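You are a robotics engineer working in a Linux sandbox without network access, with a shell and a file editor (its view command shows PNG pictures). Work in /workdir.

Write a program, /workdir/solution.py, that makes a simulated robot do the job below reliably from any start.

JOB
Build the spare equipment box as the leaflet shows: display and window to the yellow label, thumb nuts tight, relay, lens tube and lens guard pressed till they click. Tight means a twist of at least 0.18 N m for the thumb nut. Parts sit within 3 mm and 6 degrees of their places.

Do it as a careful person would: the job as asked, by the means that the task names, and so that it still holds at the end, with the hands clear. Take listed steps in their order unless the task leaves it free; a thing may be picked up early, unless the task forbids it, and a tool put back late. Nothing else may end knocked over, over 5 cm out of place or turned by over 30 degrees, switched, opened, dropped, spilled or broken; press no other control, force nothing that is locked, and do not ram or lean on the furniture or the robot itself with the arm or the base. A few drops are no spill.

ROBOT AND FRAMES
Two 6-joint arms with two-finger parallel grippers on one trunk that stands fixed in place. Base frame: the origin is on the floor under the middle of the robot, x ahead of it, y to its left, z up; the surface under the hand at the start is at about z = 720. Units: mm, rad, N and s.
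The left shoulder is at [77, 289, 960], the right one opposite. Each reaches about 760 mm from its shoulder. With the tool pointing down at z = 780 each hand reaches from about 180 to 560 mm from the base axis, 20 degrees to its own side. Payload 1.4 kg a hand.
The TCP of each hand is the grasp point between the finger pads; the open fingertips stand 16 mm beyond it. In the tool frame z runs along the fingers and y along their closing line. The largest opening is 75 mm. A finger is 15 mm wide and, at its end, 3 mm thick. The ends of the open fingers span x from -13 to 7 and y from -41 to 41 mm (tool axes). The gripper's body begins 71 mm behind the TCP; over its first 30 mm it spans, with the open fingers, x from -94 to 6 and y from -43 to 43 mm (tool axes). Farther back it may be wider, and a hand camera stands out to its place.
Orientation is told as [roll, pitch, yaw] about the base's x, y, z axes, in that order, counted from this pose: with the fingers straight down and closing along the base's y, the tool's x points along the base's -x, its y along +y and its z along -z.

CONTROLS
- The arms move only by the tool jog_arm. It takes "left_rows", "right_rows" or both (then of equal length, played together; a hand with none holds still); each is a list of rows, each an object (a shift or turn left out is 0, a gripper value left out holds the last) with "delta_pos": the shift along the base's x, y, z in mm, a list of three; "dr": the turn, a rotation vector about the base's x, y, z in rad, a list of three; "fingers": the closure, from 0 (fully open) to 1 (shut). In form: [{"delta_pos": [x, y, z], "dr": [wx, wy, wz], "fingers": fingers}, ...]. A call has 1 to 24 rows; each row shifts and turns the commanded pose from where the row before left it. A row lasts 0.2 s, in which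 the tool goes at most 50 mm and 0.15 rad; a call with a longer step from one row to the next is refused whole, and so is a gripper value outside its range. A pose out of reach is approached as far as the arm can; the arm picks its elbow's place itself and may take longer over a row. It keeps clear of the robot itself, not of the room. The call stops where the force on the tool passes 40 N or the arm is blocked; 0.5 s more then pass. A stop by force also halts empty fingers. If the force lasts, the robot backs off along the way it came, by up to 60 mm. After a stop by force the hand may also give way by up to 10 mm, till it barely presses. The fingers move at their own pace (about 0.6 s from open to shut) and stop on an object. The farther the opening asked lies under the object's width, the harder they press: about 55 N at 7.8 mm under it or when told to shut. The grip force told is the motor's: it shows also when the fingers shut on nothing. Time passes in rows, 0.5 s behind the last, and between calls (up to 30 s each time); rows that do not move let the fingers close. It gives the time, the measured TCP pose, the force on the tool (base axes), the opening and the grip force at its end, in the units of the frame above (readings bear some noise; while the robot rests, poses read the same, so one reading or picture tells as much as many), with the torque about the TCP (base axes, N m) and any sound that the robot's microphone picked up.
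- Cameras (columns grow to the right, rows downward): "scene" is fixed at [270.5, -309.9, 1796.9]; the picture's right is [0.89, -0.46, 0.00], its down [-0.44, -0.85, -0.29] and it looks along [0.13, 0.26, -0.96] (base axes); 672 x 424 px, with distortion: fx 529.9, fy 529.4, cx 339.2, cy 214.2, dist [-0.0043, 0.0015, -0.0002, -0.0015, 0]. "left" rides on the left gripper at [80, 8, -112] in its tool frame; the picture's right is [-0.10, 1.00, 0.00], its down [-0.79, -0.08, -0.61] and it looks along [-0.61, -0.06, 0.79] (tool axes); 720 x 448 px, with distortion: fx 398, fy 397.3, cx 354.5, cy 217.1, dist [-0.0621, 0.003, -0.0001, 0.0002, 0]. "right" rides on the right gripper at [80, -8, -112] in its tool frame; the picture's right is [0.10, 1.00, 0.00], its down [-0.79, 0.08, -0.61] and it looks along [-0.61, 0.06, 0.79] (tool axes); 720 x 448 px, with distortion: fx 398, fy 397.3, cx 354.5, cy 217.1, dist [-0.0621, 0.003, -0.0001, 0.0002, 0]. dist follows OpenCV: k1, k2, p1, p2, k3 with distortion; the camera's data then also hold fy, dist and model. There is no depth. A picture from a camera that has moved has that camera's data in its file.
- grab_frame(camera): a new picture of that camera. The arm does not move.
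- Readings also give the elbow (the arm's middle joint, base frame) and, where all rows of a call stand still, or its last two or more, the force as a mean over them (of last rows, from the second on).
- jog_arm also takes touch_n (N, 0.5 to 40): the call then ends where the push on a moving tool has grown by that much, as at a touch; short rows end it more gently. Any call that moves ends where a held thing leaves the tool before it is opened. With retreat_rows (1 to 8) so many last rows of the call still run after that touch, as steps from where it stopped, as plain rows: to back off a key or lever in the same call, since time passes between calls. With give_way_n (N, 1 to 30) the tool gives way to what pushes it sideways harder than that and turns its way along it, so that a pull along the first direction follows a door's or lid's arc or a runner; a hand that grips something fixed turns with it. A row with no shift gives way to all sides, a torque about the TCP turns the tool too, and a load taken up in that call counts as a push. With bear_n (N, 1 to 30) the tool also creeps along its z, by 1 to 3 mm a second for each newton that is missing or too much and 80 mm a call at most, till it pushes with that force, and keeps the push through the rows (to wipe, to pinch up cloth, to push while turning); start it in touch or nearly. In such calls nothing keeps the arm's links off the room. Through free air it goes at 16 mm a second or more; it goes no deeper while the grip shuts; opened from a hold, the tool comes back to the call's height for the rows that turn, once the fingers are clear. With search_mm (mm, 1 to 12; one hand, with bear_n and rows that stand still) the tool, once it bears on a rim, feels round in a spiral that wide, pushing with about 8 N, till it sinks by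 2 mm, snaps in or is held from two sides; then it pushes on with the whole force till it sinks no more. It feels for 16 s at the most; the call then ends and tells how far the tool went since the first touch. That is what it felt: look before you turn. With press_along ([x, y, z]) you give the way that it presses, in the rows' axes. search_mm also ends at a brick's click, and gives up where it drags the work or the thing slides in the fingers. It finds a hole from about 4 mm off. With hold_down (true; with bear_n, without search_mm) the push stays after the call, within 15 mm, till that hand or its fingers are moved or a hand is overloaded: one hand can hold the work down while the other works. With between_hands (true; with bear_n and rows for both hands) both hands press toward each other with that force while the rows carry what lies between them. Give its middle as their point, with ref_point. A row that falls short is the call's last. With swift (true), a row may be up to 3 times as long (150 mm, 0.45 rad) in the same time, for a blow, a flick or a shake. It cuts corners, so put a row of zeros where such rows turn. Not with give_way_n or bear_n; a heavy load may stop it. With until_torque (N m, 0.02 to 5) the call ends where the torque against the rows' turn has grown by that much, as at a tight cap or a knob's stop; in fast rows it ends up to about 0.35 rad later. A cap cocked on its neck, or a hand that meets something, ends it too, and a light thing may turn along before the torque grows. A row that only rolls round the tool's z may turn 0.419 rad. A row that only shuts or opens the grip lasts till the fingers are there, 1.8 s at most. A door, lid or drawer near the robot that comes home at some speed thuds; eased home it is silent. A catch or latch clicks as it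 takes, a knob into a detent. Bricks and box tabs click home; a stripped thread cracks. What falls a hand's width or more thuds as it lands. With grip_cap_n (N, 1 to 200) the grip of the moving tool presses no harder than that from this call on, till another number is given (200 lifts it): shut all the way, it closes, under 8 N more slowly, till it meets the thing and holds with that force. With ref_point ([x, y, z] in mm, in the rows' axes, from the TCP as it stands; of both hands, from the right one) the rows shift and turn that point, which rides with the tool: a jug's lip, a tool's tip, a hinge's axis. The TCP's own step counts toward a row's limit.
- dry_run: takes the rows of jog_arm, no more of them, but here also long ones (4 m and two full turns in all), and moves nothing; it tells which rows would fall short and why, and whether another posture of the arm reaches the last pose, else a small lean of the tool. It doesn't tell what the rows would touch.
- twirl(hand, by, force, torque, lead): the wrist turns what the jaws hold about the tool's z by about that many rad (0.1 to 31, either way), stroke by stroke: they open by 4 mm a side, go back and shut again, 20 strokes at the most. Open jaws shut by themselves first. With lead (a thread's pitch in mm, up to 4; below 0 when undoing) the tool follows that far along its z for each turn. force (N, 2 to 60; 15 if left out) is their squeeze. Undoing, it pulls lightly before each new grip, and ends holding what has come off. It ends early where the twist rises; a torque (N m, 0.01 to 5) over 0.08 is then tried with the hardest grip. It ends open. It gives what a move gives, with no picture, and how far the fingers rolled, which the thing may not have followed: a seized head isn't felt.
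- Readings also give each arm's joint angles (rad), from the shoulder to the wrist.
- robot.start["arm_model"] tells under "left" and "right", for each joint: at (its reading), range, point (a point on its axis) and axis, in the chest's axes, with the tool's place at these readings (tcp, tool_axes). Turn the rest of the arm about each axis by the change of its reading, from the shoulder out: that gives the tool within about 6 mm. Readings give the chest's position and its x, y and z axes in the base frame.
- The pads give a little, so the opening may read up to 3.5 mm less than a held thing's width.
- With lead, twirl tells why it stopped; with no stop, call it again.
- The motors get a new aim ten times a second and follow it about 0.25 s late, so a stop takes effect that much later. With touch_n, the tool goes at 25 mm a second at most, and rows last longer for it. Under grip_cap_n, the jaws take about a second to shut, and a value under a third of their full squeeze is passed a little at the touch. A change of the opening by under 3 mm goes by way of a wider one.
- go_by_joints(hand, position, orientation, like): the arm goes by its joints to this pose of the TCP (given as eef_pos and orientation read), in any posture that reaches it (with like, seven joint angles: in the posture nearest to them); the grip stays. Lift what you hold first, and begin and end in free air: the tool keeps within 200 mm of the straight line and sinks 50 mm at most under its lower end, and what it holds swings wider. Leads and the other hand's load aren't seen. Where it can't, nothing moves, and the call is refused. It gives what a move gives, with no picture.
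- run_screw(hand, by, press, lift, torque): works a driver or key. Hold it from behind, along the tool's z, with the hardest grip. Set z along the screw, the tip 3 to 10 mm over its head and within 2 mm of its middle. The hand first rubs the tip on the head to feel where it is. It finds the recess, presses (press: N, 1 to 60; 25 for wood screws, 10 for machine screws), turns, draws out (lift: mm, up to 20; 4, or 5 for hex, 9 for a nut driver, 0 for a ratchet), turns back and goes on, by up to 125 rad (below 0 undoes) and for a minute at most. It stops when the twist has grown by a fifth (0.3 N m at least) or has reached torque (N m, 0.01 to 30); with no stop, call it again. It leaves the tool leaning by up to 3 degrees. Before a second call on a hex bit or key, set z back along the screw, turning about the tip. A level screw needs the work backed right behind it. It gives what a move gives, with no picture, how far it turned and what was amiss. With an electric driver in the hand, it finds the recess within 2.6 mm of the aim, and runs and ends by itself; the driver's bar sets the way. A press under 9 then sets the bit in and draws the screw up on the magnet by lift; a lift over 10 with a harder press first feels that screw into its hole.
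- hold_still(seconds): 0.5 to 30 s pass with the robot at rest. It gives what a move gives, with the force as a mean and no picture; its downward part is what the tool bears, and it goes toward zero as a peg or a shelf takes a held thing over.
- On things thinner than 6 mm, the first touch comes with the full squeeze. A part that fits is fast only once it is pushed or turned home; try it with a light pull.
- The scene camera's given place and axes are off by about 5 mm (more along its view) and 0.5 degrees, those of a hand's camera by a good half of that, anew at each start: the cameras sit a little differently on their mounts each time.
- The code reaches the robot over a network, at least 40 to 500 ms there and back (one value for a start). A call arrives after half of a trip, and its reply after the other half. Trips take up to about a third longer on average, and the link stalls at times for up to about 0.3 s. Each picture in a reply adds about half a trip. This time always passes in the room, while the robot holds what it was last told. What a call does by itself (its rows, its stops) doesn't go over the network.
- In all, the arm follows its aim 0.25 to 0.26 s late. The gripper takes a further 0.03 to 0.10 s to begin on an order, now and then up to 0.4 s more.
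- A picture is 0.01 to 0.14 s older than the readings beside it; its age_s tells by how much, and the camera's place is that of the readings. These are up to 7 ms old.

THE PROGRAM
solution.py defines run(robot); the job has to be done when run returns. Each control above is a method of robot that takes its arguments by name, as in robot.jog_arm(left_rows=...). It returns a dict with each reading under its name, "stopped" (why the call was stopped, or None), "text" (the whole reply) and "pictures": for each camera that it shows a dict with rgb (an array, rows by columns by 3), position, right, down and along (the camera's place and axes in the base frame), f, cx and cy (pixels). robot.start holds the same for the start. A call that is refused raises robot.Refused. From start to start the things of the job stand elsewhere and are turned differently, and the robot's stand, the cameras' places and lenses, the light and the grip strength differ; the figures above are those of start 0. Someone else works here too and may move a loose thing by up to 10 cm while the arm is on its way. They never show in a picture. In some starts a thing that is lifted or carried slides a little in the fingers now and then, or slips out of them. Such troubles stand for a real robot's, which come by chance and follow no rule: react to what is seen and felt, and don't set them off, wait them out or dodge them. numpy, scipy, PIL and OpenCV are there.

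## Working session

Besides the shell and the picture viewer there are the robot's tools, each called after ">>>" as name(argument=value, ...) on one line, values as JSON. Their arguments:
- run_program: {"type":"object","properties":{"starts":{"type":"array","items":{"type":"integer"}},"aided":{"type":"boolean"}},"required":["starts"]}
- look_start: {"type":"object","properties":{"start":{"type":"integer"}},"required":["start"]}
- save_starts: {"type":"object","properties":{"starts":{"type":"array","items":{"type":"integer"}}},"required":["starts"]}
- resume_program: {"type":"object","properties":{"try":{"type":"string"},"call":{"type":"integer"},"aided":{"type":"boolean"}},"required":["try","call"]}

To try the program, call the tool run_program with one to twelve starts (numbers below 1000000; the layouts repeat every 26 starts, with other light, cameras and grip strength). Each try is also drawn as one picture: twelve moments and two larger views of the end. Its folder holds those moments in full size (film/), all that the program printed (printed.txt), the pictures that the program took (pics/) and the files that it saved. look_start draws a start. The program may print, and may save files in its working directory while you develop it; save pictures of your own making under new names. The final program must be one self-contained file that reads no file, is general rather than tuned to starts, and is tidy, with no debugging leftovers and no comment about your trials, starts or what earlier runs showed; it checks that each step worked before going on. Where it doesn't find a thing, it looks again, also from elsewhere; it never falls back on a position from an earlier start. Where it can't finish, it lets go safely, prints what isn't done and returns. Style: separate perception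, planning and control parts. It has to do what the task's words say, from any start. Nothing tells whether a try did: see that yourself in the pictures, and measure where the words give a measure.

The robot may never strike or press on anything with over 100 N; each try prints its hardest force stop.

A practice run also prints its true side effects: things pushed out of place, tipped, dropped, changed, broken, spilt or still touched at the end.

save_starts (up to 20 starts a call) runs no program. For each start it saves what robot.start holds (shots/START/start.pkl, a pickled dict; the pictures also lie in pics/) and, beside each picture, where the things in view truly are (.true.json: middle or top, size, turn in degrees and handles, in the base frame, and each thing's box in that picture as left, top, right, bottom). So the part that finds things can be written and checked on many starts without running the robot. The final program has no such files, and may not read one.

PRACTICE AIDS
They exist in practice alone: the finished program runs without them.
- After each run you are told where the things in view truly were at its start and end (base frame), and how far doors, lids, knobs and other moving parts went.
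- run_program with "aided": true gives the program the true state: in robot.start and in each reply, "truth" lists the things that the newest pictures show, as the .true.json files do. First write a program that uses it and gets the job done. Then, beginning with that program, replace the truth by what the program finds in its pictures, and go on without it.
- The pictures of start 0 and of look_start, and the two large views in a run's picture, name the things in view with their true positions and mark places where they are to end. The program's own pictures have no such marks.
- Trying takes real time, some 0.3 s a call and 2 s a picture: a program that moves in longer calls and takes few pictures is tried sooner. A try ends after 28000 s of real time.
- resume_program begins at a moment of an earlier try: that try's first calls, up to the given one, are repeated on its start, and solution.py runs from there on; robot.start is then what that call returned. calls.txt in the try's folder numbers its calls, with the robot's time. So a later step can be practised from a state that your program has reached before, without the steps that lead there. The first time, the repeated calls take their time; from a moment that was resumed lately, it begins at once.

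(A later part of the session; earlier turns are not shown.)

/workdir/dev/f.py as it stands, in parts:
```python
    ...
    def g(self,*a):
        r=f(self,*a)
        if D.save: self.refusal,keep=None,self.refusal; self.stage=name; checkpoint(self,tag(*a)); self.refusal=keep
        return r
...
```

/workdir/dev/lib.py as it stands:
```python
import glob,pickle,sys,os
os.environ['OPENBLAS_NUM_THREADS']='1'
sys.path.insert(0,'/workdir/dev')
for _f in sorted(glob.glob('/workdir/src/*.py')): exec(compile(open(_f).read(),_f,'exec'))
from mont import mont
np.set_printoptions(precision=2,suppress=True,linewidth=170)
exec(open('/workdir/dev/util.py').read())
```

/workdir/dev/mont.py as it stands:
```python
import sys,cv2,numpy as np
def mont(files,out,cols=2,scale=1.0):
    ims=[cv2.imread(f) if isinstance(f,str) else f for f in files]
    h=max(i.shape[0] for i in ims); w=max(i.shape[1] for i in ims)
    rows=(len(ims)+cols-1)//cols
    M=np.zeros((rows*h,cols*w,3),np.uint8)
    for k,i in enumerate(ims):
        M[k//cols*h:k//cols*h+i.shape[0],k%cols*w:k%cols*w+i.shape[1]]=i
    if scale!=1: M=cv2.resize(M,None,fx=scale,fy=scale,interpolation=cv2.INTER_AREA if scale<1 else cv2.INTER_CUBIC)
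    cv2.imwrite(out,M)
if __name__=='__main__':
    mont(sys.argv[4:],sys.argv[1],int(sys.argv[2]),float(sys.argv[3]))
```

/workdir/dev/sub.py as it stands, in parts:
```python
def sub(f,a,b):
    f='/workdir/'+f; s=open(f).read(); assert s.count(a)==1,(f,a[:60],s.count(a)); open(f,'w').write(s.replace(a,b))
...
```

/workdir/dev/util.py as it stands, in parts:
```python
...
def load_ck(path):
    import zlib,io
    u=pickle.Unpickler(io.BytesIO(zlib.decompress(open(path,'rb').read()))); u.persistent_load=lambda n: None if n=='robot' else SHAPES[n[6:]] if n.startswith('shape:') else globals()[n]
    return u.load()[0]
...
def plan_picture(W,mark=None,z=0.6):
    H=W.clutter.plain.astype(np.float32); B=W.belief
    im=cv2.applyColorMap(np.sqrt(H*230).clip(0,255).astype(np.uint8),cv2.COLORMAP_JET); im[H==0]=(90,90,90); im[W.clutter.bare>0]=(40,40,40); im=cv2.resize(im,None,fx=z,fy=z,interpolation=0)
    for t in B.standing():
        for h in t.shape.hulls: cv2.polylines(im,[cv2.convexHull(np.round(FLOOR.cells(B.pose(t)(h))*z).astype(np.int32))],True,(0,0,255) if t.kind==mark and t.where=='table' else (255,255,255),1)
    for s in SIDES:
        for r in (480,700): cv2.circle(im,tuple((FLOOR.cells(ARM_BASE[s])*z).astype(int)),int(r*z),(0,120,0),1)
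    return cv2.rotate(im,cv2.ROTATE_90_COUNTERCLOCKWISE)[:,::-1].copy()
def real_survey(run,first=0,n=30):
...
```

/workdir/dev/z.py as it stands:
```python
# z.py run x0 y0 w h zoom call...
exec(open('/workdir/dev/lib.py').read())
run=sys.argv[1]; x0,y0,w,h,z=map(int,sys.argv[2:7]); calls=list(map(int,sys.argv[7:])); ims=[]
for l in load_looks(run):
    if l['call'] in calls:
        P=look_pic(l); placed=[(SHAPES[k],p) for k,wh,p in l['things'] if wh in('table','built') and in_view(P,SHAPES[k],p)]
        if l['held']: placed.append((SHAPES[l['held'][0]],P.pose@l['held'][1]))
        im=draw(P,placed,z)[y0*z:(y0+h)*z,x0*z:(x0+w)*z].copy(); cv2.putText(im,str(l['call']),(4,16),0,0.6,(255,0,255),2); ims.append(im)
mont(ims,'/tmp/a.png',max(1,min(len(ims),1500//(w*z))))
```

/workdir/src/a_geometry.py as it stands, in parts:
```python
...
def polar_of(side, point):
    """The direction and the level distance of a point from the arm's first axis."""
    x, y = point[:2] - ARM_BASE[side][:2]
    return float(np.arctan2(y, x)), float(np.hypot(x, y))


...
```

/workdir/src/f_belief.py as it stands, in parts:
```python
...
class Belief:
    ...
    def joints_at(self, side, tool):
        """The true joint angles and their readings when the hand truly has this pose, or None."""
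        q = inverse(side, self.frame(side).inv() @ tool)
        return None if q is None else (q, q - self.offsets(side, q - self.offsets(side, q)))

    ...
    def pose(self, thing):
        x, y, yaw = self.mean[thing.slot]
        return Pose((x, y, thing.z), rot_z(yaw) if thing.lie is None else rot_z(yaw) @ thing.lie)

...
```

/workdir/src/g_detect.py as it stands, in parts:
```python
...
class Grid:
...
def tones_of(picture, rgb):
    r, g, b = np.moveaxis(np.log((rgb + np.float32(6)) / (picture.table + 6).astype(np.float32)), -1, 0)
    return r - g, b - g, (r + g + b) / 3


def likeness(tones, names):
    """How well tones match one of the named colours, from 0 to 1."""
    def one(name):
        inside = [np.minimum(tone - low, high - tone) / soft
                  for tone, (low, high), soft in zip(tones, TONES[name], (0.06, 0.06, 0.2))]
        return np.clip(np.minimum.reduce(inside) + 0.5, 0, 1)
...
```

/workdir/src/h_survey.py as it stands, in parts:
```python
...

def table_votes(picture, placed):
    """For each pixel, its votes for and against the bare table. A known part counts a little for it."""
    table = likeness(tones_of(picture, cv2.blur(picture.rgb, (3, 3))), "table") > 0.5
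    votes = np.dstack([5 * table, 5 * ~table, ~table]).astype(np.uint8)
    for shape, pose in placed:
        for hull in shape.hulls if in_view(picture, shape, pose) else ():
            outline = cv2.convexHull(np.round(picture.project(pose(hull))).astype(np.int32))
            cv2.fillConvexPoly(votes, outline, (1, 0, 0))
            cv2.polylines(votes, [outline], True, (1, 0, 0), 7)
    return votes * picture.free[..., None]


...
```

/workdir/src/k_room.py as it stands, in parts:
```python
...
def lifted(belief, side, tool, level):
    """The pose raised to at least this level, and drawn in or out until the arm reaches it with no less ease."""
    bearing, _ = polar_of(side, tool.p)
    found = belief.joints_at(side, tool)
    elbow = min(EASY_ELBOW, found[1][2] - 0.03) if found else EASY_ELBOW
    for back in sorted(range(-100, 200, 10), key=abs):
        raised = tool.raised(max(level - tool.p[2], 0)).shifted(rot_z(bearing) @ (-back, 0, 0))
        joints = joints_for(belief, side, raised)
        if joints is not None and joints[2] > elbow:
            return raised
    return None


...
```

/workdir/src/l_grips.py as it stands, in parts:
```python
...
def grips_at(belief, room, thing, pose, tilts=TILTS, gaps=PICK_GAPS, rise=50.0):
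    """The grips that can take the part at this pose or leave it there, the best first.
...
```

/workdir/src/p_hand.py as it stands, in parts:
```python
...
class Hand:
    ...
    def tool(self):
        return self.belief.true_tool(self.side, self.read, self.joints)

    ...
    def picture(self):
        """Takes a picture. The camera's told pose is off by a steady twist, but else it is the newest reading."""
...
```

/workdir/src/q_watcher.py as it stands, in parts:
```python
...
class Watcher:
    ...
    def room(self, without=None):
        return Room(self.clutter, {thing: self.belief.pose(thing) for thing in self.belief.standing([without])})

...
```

```bash
cd /workdir; for s in 52 58 56; do grep -n "bear_n" -B4 -A4 runs/030_start$s/log.txt | grep "jog_a" | sed 's/stops so far.*//' | cut -d- -f2- | cut -c1-170; echo; done
```

```text
[354 632s]      ~ jog_a r 4 [-0.1  0.1 -6. ]  at [331.7, 25.5, 794.8] F [0.3, -0.6, 8.6] M [-0.1, -0.04, 0.0] op 16.8  heard: snap
0.3, -3.3, 22.8] M [-0.39, -0.26, -0.05] op 16.5  
[358 637s]     ~ jog_a r 2 [0. 0. 0.]  at [332.0, 24.7, 781.5] F [0.2, -0.2, 1.1] M [0.03, 0.03, 0.01] op 27.7  
[359 638s]    ~ jog_a r 2 [ 1.8 -1.1 19.2]  at [333.4, 24.1, 797.4] F [-0.3, -0.1, -1.4] M [0.0, 0.0, -0.05] op 27.7  
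[425 736s]      ~ jog_a l 2 [-0.  -0.1 -2.8]  at [333.4, -50.4, 822.7] F [-1.9, 3.2, 7.7] M [-0.07, -0.05, -0.05] op 14.4  
49.3, 820.6] F [1.4, -2.2, 22.6] M [-0.06, 0.11, 0.04] op 14.4  
[429 741s]     ~ jog_a l 2 [0. 0. 0.]  at [331.4, -49.1, 814.9] F [-3.4, 5.5, 3.8] M [-0.07, 0.03, -0.07] op 28.5 stopped in row 1 (left hand): the force on the tool pass
[430 742s]    ~ jog_a l 3 [ 0.2  0.5 30.9]  at [332.2, -49.3, 843.1] F [3.6, -5.6, -0.5] M [-0.06, -0.01, -0.06] op 28.5  
[1018 1848s]      ~ jog_a r 3 [-0.   0.1 -5.6]  at [328.5, -38.3, 831.7] F [-0.8, 0.0, 11.3] M [-0.1, -0.07, 0.0] op 24.2  
39.0, 830.0] F [-0.1, 1.3, 21.3] M [-0.12, -0.08, -0.02] op 24.2  
[1022 1852s]     ~ jog_a r 2 [0. 0. 0.]  at [328.1, -39.2, 824.8] F [1.9, 1.3, 12.2] M [-0.14, 0.02, 0.02] op 36.5  
[1023 1853s]    ~ jog_a r 2 [ 0.  -0.4 18.5]  at [330.2, -39.2, 836.3] F [-0.6, 0.0, -1.7] M [0.01, -0.05, -0.02] op 36.3  

[382 704s]      ~ jog_a r 4 [-0.   0.1 -5.9]  at [317.4, 15.2, 792.3] F [0.9, 0.5, 7.9] M [-0.09, -0.13, 0.01] op 17.0  heard: snap
1.5, 24.2] M [-0.12, -0.34, 0.02] op 17.0  
[386 710s]     ~ jog_a r 2 [0. 0. 0.]  at [317.1, 16.1, 793.6] F [-0.2, 0.2, 0.2] M [-0.01, 0.03, 0.0] op 27.9  
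[387 711s]    ~ jog_a r 3 [ 1.2  0.3 33.7]  at [317.7, 15.7, 808.9] F [-1.5, -1.3, -1.9] M [0.06, -0.07, -0.02] op 27.9  
[450 815s]      ~ jog_a l 2 [-0.  -0.1 -2.8]  at [358.4, -40.0, 820.8] F [4.4, -4.5, 9.5] M [-0.03, -0.03, 0.01] op 14.6  
39.6, 818.5] F [0.6, -0.9, 24.2] M [-0.16, -0.09, 0.0] op 14.6  
[454 821s]     ~ jog_a l 2 [0. 0. 0.]  at [357.5, -39.1, 820.4] F [2.1, -2.8, 0.0] M [-0.04, 0.01, 0.01] op 25.9  
[455 823s]    ~ jog_a l 3 [ 0.4  0.8 32.8]  at [358.3, -38.9, 834.8] F [-5.5, 6.2, -0.4] M [-0.03, -0.04, -0.01] op 25.9  
[1047 2107s]      ~ jog_a r 3 [-0.   0.1 -5.6]  at [356.7, -35.3, 833.1] F [2.7, 3.6, 11.0] M [-0.1, 0.03, -0.01] op 24.6  
35.5, 831.3] F [-0.1, -0.1, 22.5] M [-0.05, -0.02, 0.02] op 24.6  
[1051 2113s]     ~ jog_a r 2 [0. 0. 0.]  at [356.0, -34.8, 834.7] F [-0.2, -0.4, 1.4] M [0.03, 0.02, 0.0] op 35.8  
[1052 2114s]    ~ jog_a r 3 [ 0.3  0.5 27.1]  at [356.6, -34.5, 844.4] F [0.4, -1.2, -0.5] M [0.04, 0.0, 0.0] op 35.8  

[384 772s]      ~ jog_a l 4 [-0.  -0.1 -5.7]  at [357.4, -34.9, 793.2] F [-1.3, 1.0, 7.1] M [-0.01, 0.12, 0.04] op 17.0  heard: snap
33.8, 790.1] F [0.0, -1.9, 22.3] M [-0.01, 0.24, 0.03] op 17.0  
[388 778s]     ~ jog_a l 2 [0. 0. 0.]  at [357.1, -32.7, 778.4] F [-1.2, -0.1, 5.0] M [0.03, -0.04, -0.01] op 27.9  
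[389 779s]    ~ jog_a l 2 [-0.   1.3 18.4]  at [358.1, -33.4, 792.1] F [-0.6, 0.2, -0.4] M [-0.02, -0.05, 0.0] op 28.0  
```

```bash
cd /workdir; awk -F'[][ ]' '$2>=1012 && $2<=1024' runs/030_start52/log.txt | sed 's/stops so far: 1, the hardest at 40 N//' | cut -c1-220 | grep -v "park"; awk -F'[][ ]' '$2>=1044 && $2<=1053' runs/030_start58/log.txt | cut -c1-220 | grep -v "park"; python dev/z.py 030_start58 250 80 220 170 3 1044 1046 1048 1053
```

```text
[1012 1839s]    ~ jog_a r 22 [-262.8  254.8  101.9]  at [331.2, -37.1, 861.2] F [3.2, 2.0, 0.3] M [-0.01, 0.03, 0.05] op 24.2  
[1013 1839s]    look tube#10:0.39/38 nut#19:0.64/73[0.7 0.6] nut#18:0.53/76[0.1 1.3] nut#17:0.68/71[37.3 73. ] | low:  tool [336.5 -41.6 858.4]
[1013 1839s]  enter right Seat(guard (0.0, 0.0, 14.4))
[1014 1842s]     ~ jog_a r 9 [ -2.7   0.1 -18.6]  at [327.8, -36.4, 844.5] F [0.2, 0.4, 2.2] M [-0.05, 0.04, -0.01] op 24.2  
[1015 1842s]     look nut#18:0.50/78[0.1 1.4] nut#19:0.60/77[0.8 0.6] hood#15:0.47/123[1.5 0.7] nut#17:0.72/72[37.3 73. ] | low:  tool [332.5 -40.  842.1]
[1016 1846s]     ~ jog_a r 12 [  1.   -1.5 -12.3]  at [328.1, -38.2, 832.6] F [0.3, -0.5, 1.8] M [-0.05, 0.02, 0.0] op 24.2  heard: snap | 
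[1017 1846s]     look nut#18:0.54/83[0.1 1.4] nut#19:0.60/78[0.8 0.6] hood#15:0.40/105[1.5 0.7] nut#17:0.79/73[37.3 73. ] | low:  tool [333.1 -42.2 830.3]
[1017 1846s]   sink right Seat(guard (0.0, 0.0, 14.4))
[1018 1848s]      ~ jog_a r 3 [-0.   0.1 -5.6]  at [328.5, -38.3, 831.7] F [-0.8, 0.0, 11.3] M [-0.1, -0.07, 0.0] op 24.2  
[1019 1848s]      look nut#18:0.53/83[0.2 0.9] nut#19:0.57/78[ 0.9 -0.1] hood#15:0.42/106[1.7 0. ] nut#17:0.78/73[37.6 72.4] | low:  tool [333.5 -42.5 829.8]
[1019 1848s]    -> True
[1019 1848s]  push_home right Seat(guard (0.0, 0.0, 14.4))
[1020 1851s]     ~ jog_a r 10 [0. 0. 0.] {'bear_n': np.int64(22)} at [328.3, -39.0, 830.0] F [-0.1, 1.3, 21.3] M [-0.12, -0.08, -0.02] op 24.2  
[1021 1851s]     look nut#18:0.54/83[0.4 0.9] nut#19:0.59/78[ 1.  -0.2] hood#15:0.39/105[1.8 0. ] nut#17:0.78/73[37.8 72.4] | low:  tool [333.6 -42.5 829.4]
[1022 1852s]     ~ jog_a r 2 [0. 0. 0.]  at [328.1, -39.2, 824.8] F [1.9, 1.3, 12.2] M [-0.14, 0.02, 0.02] op 36.5  
[1023 1853s]    ~ jog_a r 2 [ 0.  -0.4 18.5]  at [330.2, -39.2, 836.3] F [-0.6, 0.0, -1.7] M [0.01, -0.05, -0.02] op 36.3  
[1024 1853s]    look guard#20:0.67/92 nut#19:0.59/78[ 0.9 -0.3] nut#18:0.58/81[0.3 0.7] hood#15:0.27/113[ 1.7 -0.2] | low:  tool [334.2 -43.7 833.7]
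[1024 1853s] CHECKPOINT guard real 4770s cpu 264s pics 314
[1044 2101s]     look nut#16:0.48/46[-0.8  0. ] nut#17:0.64/40[114.1  20.5] hood#15:0.37/137[ 0.8 -1.9] nut#19:0.69/77[-0.2 -0.1] | low:  tool [357.7 -37.5 843.7]
[1045 2104s]     ~ jog_a r 12 [  0.9  -0.4 -12.2]  at [356.9, -34.9, 834.7] F [-1.3, 0.2, 1.4] M [-0.05, 0.04, -0.03] op 24.6  heard: snap
[1046 2104s]     look nut#17:0.62/29[114.1  20.5] nut#16:0.43/52[-0.8  0. ] hood#15:0.39/122[ 0.8 -1.9] nut#18:0.60/19[114.3  20.1] | low:  tool [359.  -37.9 831.7]
[1046 2104s]   sink right Seat(guard (0.0, 0.0, 14.4))
[1047 2107s]      ~ jog_a r 3 [-0.   0.1 -5.6]  at [356.7, -35.3, 833.1] F [2.7, 3.6, 11.0] M [-0.1, 0.03, -0.01] op 24.6  
[1048 2107s]      look nut#17:0.56/29[114.6  20.5] nut#16:0.49/51[-0.1 -0.7] hood#15:0.26/122[ 1.1 -2.2] nut#18:0.62/19[114.4  20.1] | low:  tool [359.  -37.8 830.8]
[1048 2107s]    -> True
[1048 2107s]  push_home right Seat(guard (0.0, 0.0, 14.4))
[1049 2110s]     ~ jog_a r 10 [0. 0. 0.] {'bear_n': np.int64(22)} at [355.8, -35.5, 831.3] F [-0.1, -0.1, 22.5] M [-0.05, -0.02, 0.02] op 24.6  
[1050 2110s]     look nut#17:0.20/29[114.2  19.7] nut#16:0.48/51[-0.5 -1.5] hood#15:0.21/121[ 0.8 -3. ] nut#19:0.73/78[-0.5 -1.6] | low: nut#18:0.24/20 tool [358.3 -38.  829.2]
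[1051 2113s]     ~ jog_a r 2 [0. 0. 0.]  at [356.0, -34.8, 834.7] F [-0.2, -0.4, 1.4] M [0.03, 0.02, 0.0] op 35.8  
[1052 2114s]    ~ jog_a r 3 [ 0.3  0.5 27.1]  at [356.6, -34.5, 844.4] F [0.4, -1.2, -0.5] M [0.04, 0.0, 0.0] op 35.8  
[1053 2114s]    look guard#20:0.69/93 nut#17:0.68/24[114.2  19.4] nut#16:0.57/45[-0.5 -1.6] hood#15:0.35/122[ 0.8 -3.2] | low:  tool [359.  -38.6 840.8]
[1053 2114s] CHECKPOINT guard real 5394s cpu 285s pics 320
```

View /tmp/a.png

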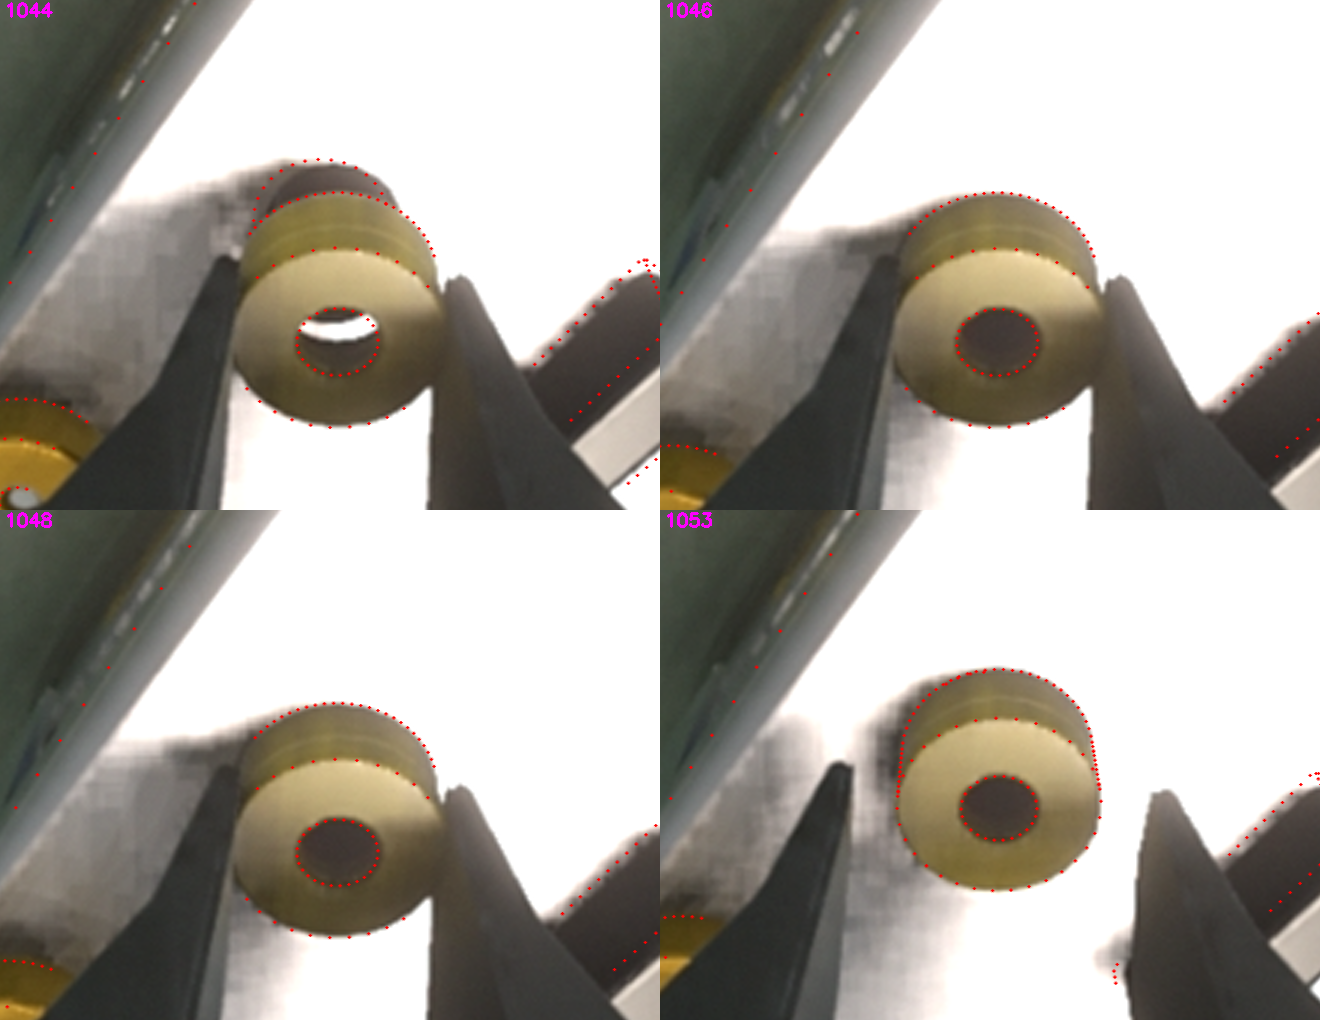

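```bash
cd /workdir; grep -n "clear_away\|pull\|put_down" runs/030_start56/log.txt | cut -c1-260 | head -20; cat > /tmp/t.py <<'E'
exec(open('/workdir/dev/lib.py').read())
W=load_ck(glob.glob('/workdir/runs/030_start56/ck/*cell.z')[0]); B=W.belief; t=W.one('drier'); room=W.room(t)
gs=grips_at(B,room,t,B.pose(t)); print(len(gs),[(g.side,round(np.degrees(g.tilt)),round(np.degrees(g.heading)),[b.kind for b in g.blockers]) for g in gs[:12]])
im=plan_picture(W,'drier',z=1.0); cv2.imwrite('/tmp/a.png',im[400:,400:1200])
E
python /tmp/t.py
```

```text
117:[62 105s]  clear_away nut#17 [..]
129:[71 146s]   put_down M(nut#17 G(right w25 t0 h-44 o45 c0.3 at[ 403. -203.  740.] ) -> P([ 338. -272.  720.] y50) h6)
139:[78 156s]  clear_away sleeve#14 [..]
151:[87 171s]   put_down M(sleeve#14 G(right w14 t0 h107 o34 c0.6 at[ 447. -183.  758.] ) -> P([254. -80. 720.] y-58) h49)
161:[94 181s]  pull bracket#0 Drag(P([ 531.  -149.2  720. ] y-92)->P([ 417.5 -159.4  720. ] y-44) G(right w5 t10 h26 o25 c0.5 at[492. -90. 764.] ) [] c24.6)
189:[113 223s]  clear_away damper#3 [..]
203:[124 247s]   put_down M(damper#3 G(left w20 t0 h-37 o40 c0.0 at[361.  76. 740.] ) -> P([338. 136. 720.] y6) h-31)
213:[131 255s]  pull bracket#0 Drag(P([ 428.3 -164.8  720. ] y-52)->P([330.2 -41.2 720. ] y-84) G(right w5 t10 h27 o25 c0.5 at[ 360. -145.  764.] ) [] c13.3)
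395:[251 528s]   put_down M(damper#2 G(right w20 t46 h26 o40 c2.4 at[640. -13. 740.] ) -> P([458. -92. 720.] y31) h58)
455:[291 598s]   put_down M(plate#5 G(left w23.4 t20 h-44 o43 c4.5 at[598. 169. 744.] ) -> P([302. 436. 720.] y117) h-31)
556:[357 720s]   put_down M(relay#7 G(right w18 t35 h349 o38 c2.1 at[ 656. -229.  751.] ) -> P([242. 100. 720.] y-99) h81)
40 [('right', 0, 88, ['bracket']), ('right', 0, 103, ['bracket']), ('left', 0, -103, ['bracket']), ('right', 10, 73, ['bracket']), ('right', 10, 88, ['bracket']), ('left', 10, -103, ['bracket']), ('right', 10, 103, ['bracket']), ('right', 0, 73, ['bracket']), ('left', 20, -73, ['bracket']), ('right', 20, 73, ['bracket']), ('left', 20, -88, ['bracket']), ('right', 20, 103, ['bracket'])]
```

View /tmp/a.png

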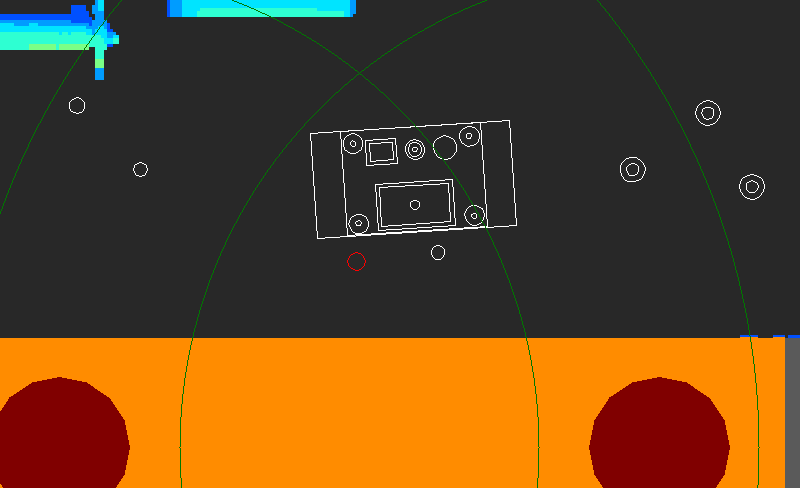

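```bash
cd /workdir; cat dev/sub.py
python - <<'E'
exec(open('/workdir/dev/sub.py').read())
sub('k_room','''    bearing, _ = polar_of(side, tool.p)
    found = belief.joints_at(side, tool)
    elbow =''','''    bearing, _ = polar_of(side, tool.p)
    found = belief.joints_at(side, tool)
    if found and level <= tool.p[2]:
        return tool
    elbow =''')
sub('h_survey','''def table_votes(picture, placed):
    """For each pixel, its votes for and against the bare table. A known part counts a little for it."""
    table = likeness(tones_of(picture, cv2.blur(picture.rgb, (3, 3))), "table") > 0.5
''','''def table_pixels(picture):
    """The pixels that have the table's colour or shade over into it without an edge, as glare does."""
    tinted = likeness(tones_of(picture, cv2.blur(picture.rgb, (3, 3))), "table") > 0.5
    soft = cv2.GaussianBlur(picture.rgb, (0, 0), 1.5)
    smooth = cv2.morphologyEx(soft, cv2.MORPH_GRADIENT, np.ones((3, 3), np.uint8)).max(2) < 7
    regions = cv2.connectedComponents(smooth * picture.free, connectivity=4)[1]
    shares = np.bincount(regions.ravel(), tinted.ravel()) / np.bincount(regions.ravel())
    return tinted | ((shares > 0.15)[regions] & (regions > 0))


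def table_votes(picture, placed):
    """For each pixel, its votes for and against the bare table. A known part counts a little for it."""
    table = table_pixels(picture)
''')
E
cat > /tmp/t.py <<'E'
exec(open('/workdir/dev/lib.py').read())
rows=[]
for s in (53,62,54,60):
    B,Ps,T=real_survey(f'030_start{s}'); row=[]
    for n in (1,6,19):
        P=Ps[n]; v=table_pixels(P)
        im=cv2.convertScaleAbs(P.rgb[...,::-1].copy(),alpha=1.1); im[~v]=im[~v]*0.5+np.array([127,0,127])
        row.append(cv2.resize(im,None,fx=0.6,fy=0.6,interpolation=cv2.INTER_AREA))
    rows.append(np.hstack(row))
cv2.imwrite('/tmp/a.png',np.vstack(rows))
E
python /tmp/t.py
```

```text
def sub(f,a,b):
    f='/workdir/'+f; s=open(f).read(); assert s.count(a)==1,(f,a[:60],s.count(a)); open(f,'w').write(s.replace(a,b))
def cut(f,a,b,new=''):
    "replaces from marker a up to (not including) marker b"
    f='/workdir/'+f; s=open(f).read(); assert s.count(a)==1,(f,a,s.count(a)); i=s.index(a); j=s.index(b,i+1) if b else len(s); open(f,'w').write(s[:i]+new+s[j:])Traceback (most recent call last):
  File "<stdin>", line 2, in <module>
  File "<string>", line 2, in sub
FileNotFoundError: [Errno 2] No such file or directory: '/workdir/k_room'
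Traceback (most recent call last):
  File "/tmp/t.py", line 6, in <module>
    P=Ps[n]; v=table_pixels(P)
               ^^^^^^^^^^^^
NameError: name 'table_pixels' is not defined. Did you mean: 'table_votes'?
```

View /tmp/a.png

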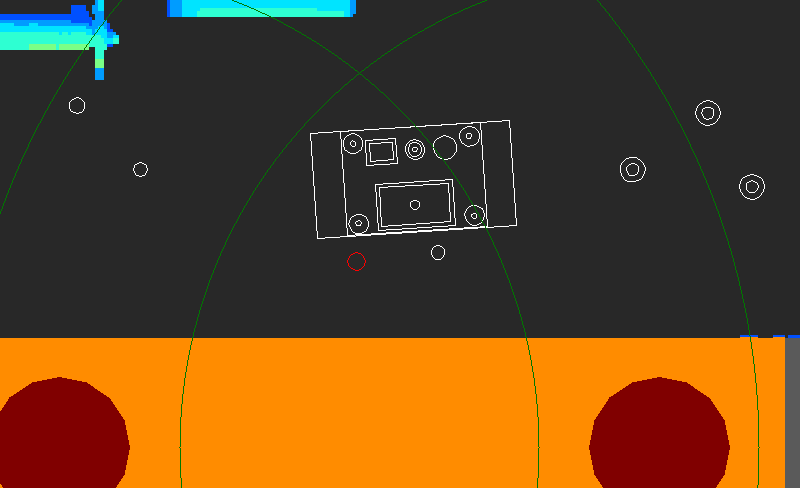

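```bash
cd /workdir && ls && wc -l src/*.py
```

```text
dev
pics
runs
shots
solution.py
src
start0
view
   187 src/a_geometry.py
   148 src/b_shapes.py
    76 src/c_parts.py
    66 src/d_view.py
   199 src/e_fit.py
   243 src/f_belief.py
   243 src/g_detect.py
   162 src/h_survey.py
   193 src/k_room.py
   283 src/l_grips.py
   107 src/m_drag.py
    79 src/n_leaflet.py
   161 src/p_hand.py
   148 src/q_watcher.py
   122 src/r_builder.py
   221 src/s_steps.py
  2638 total
```

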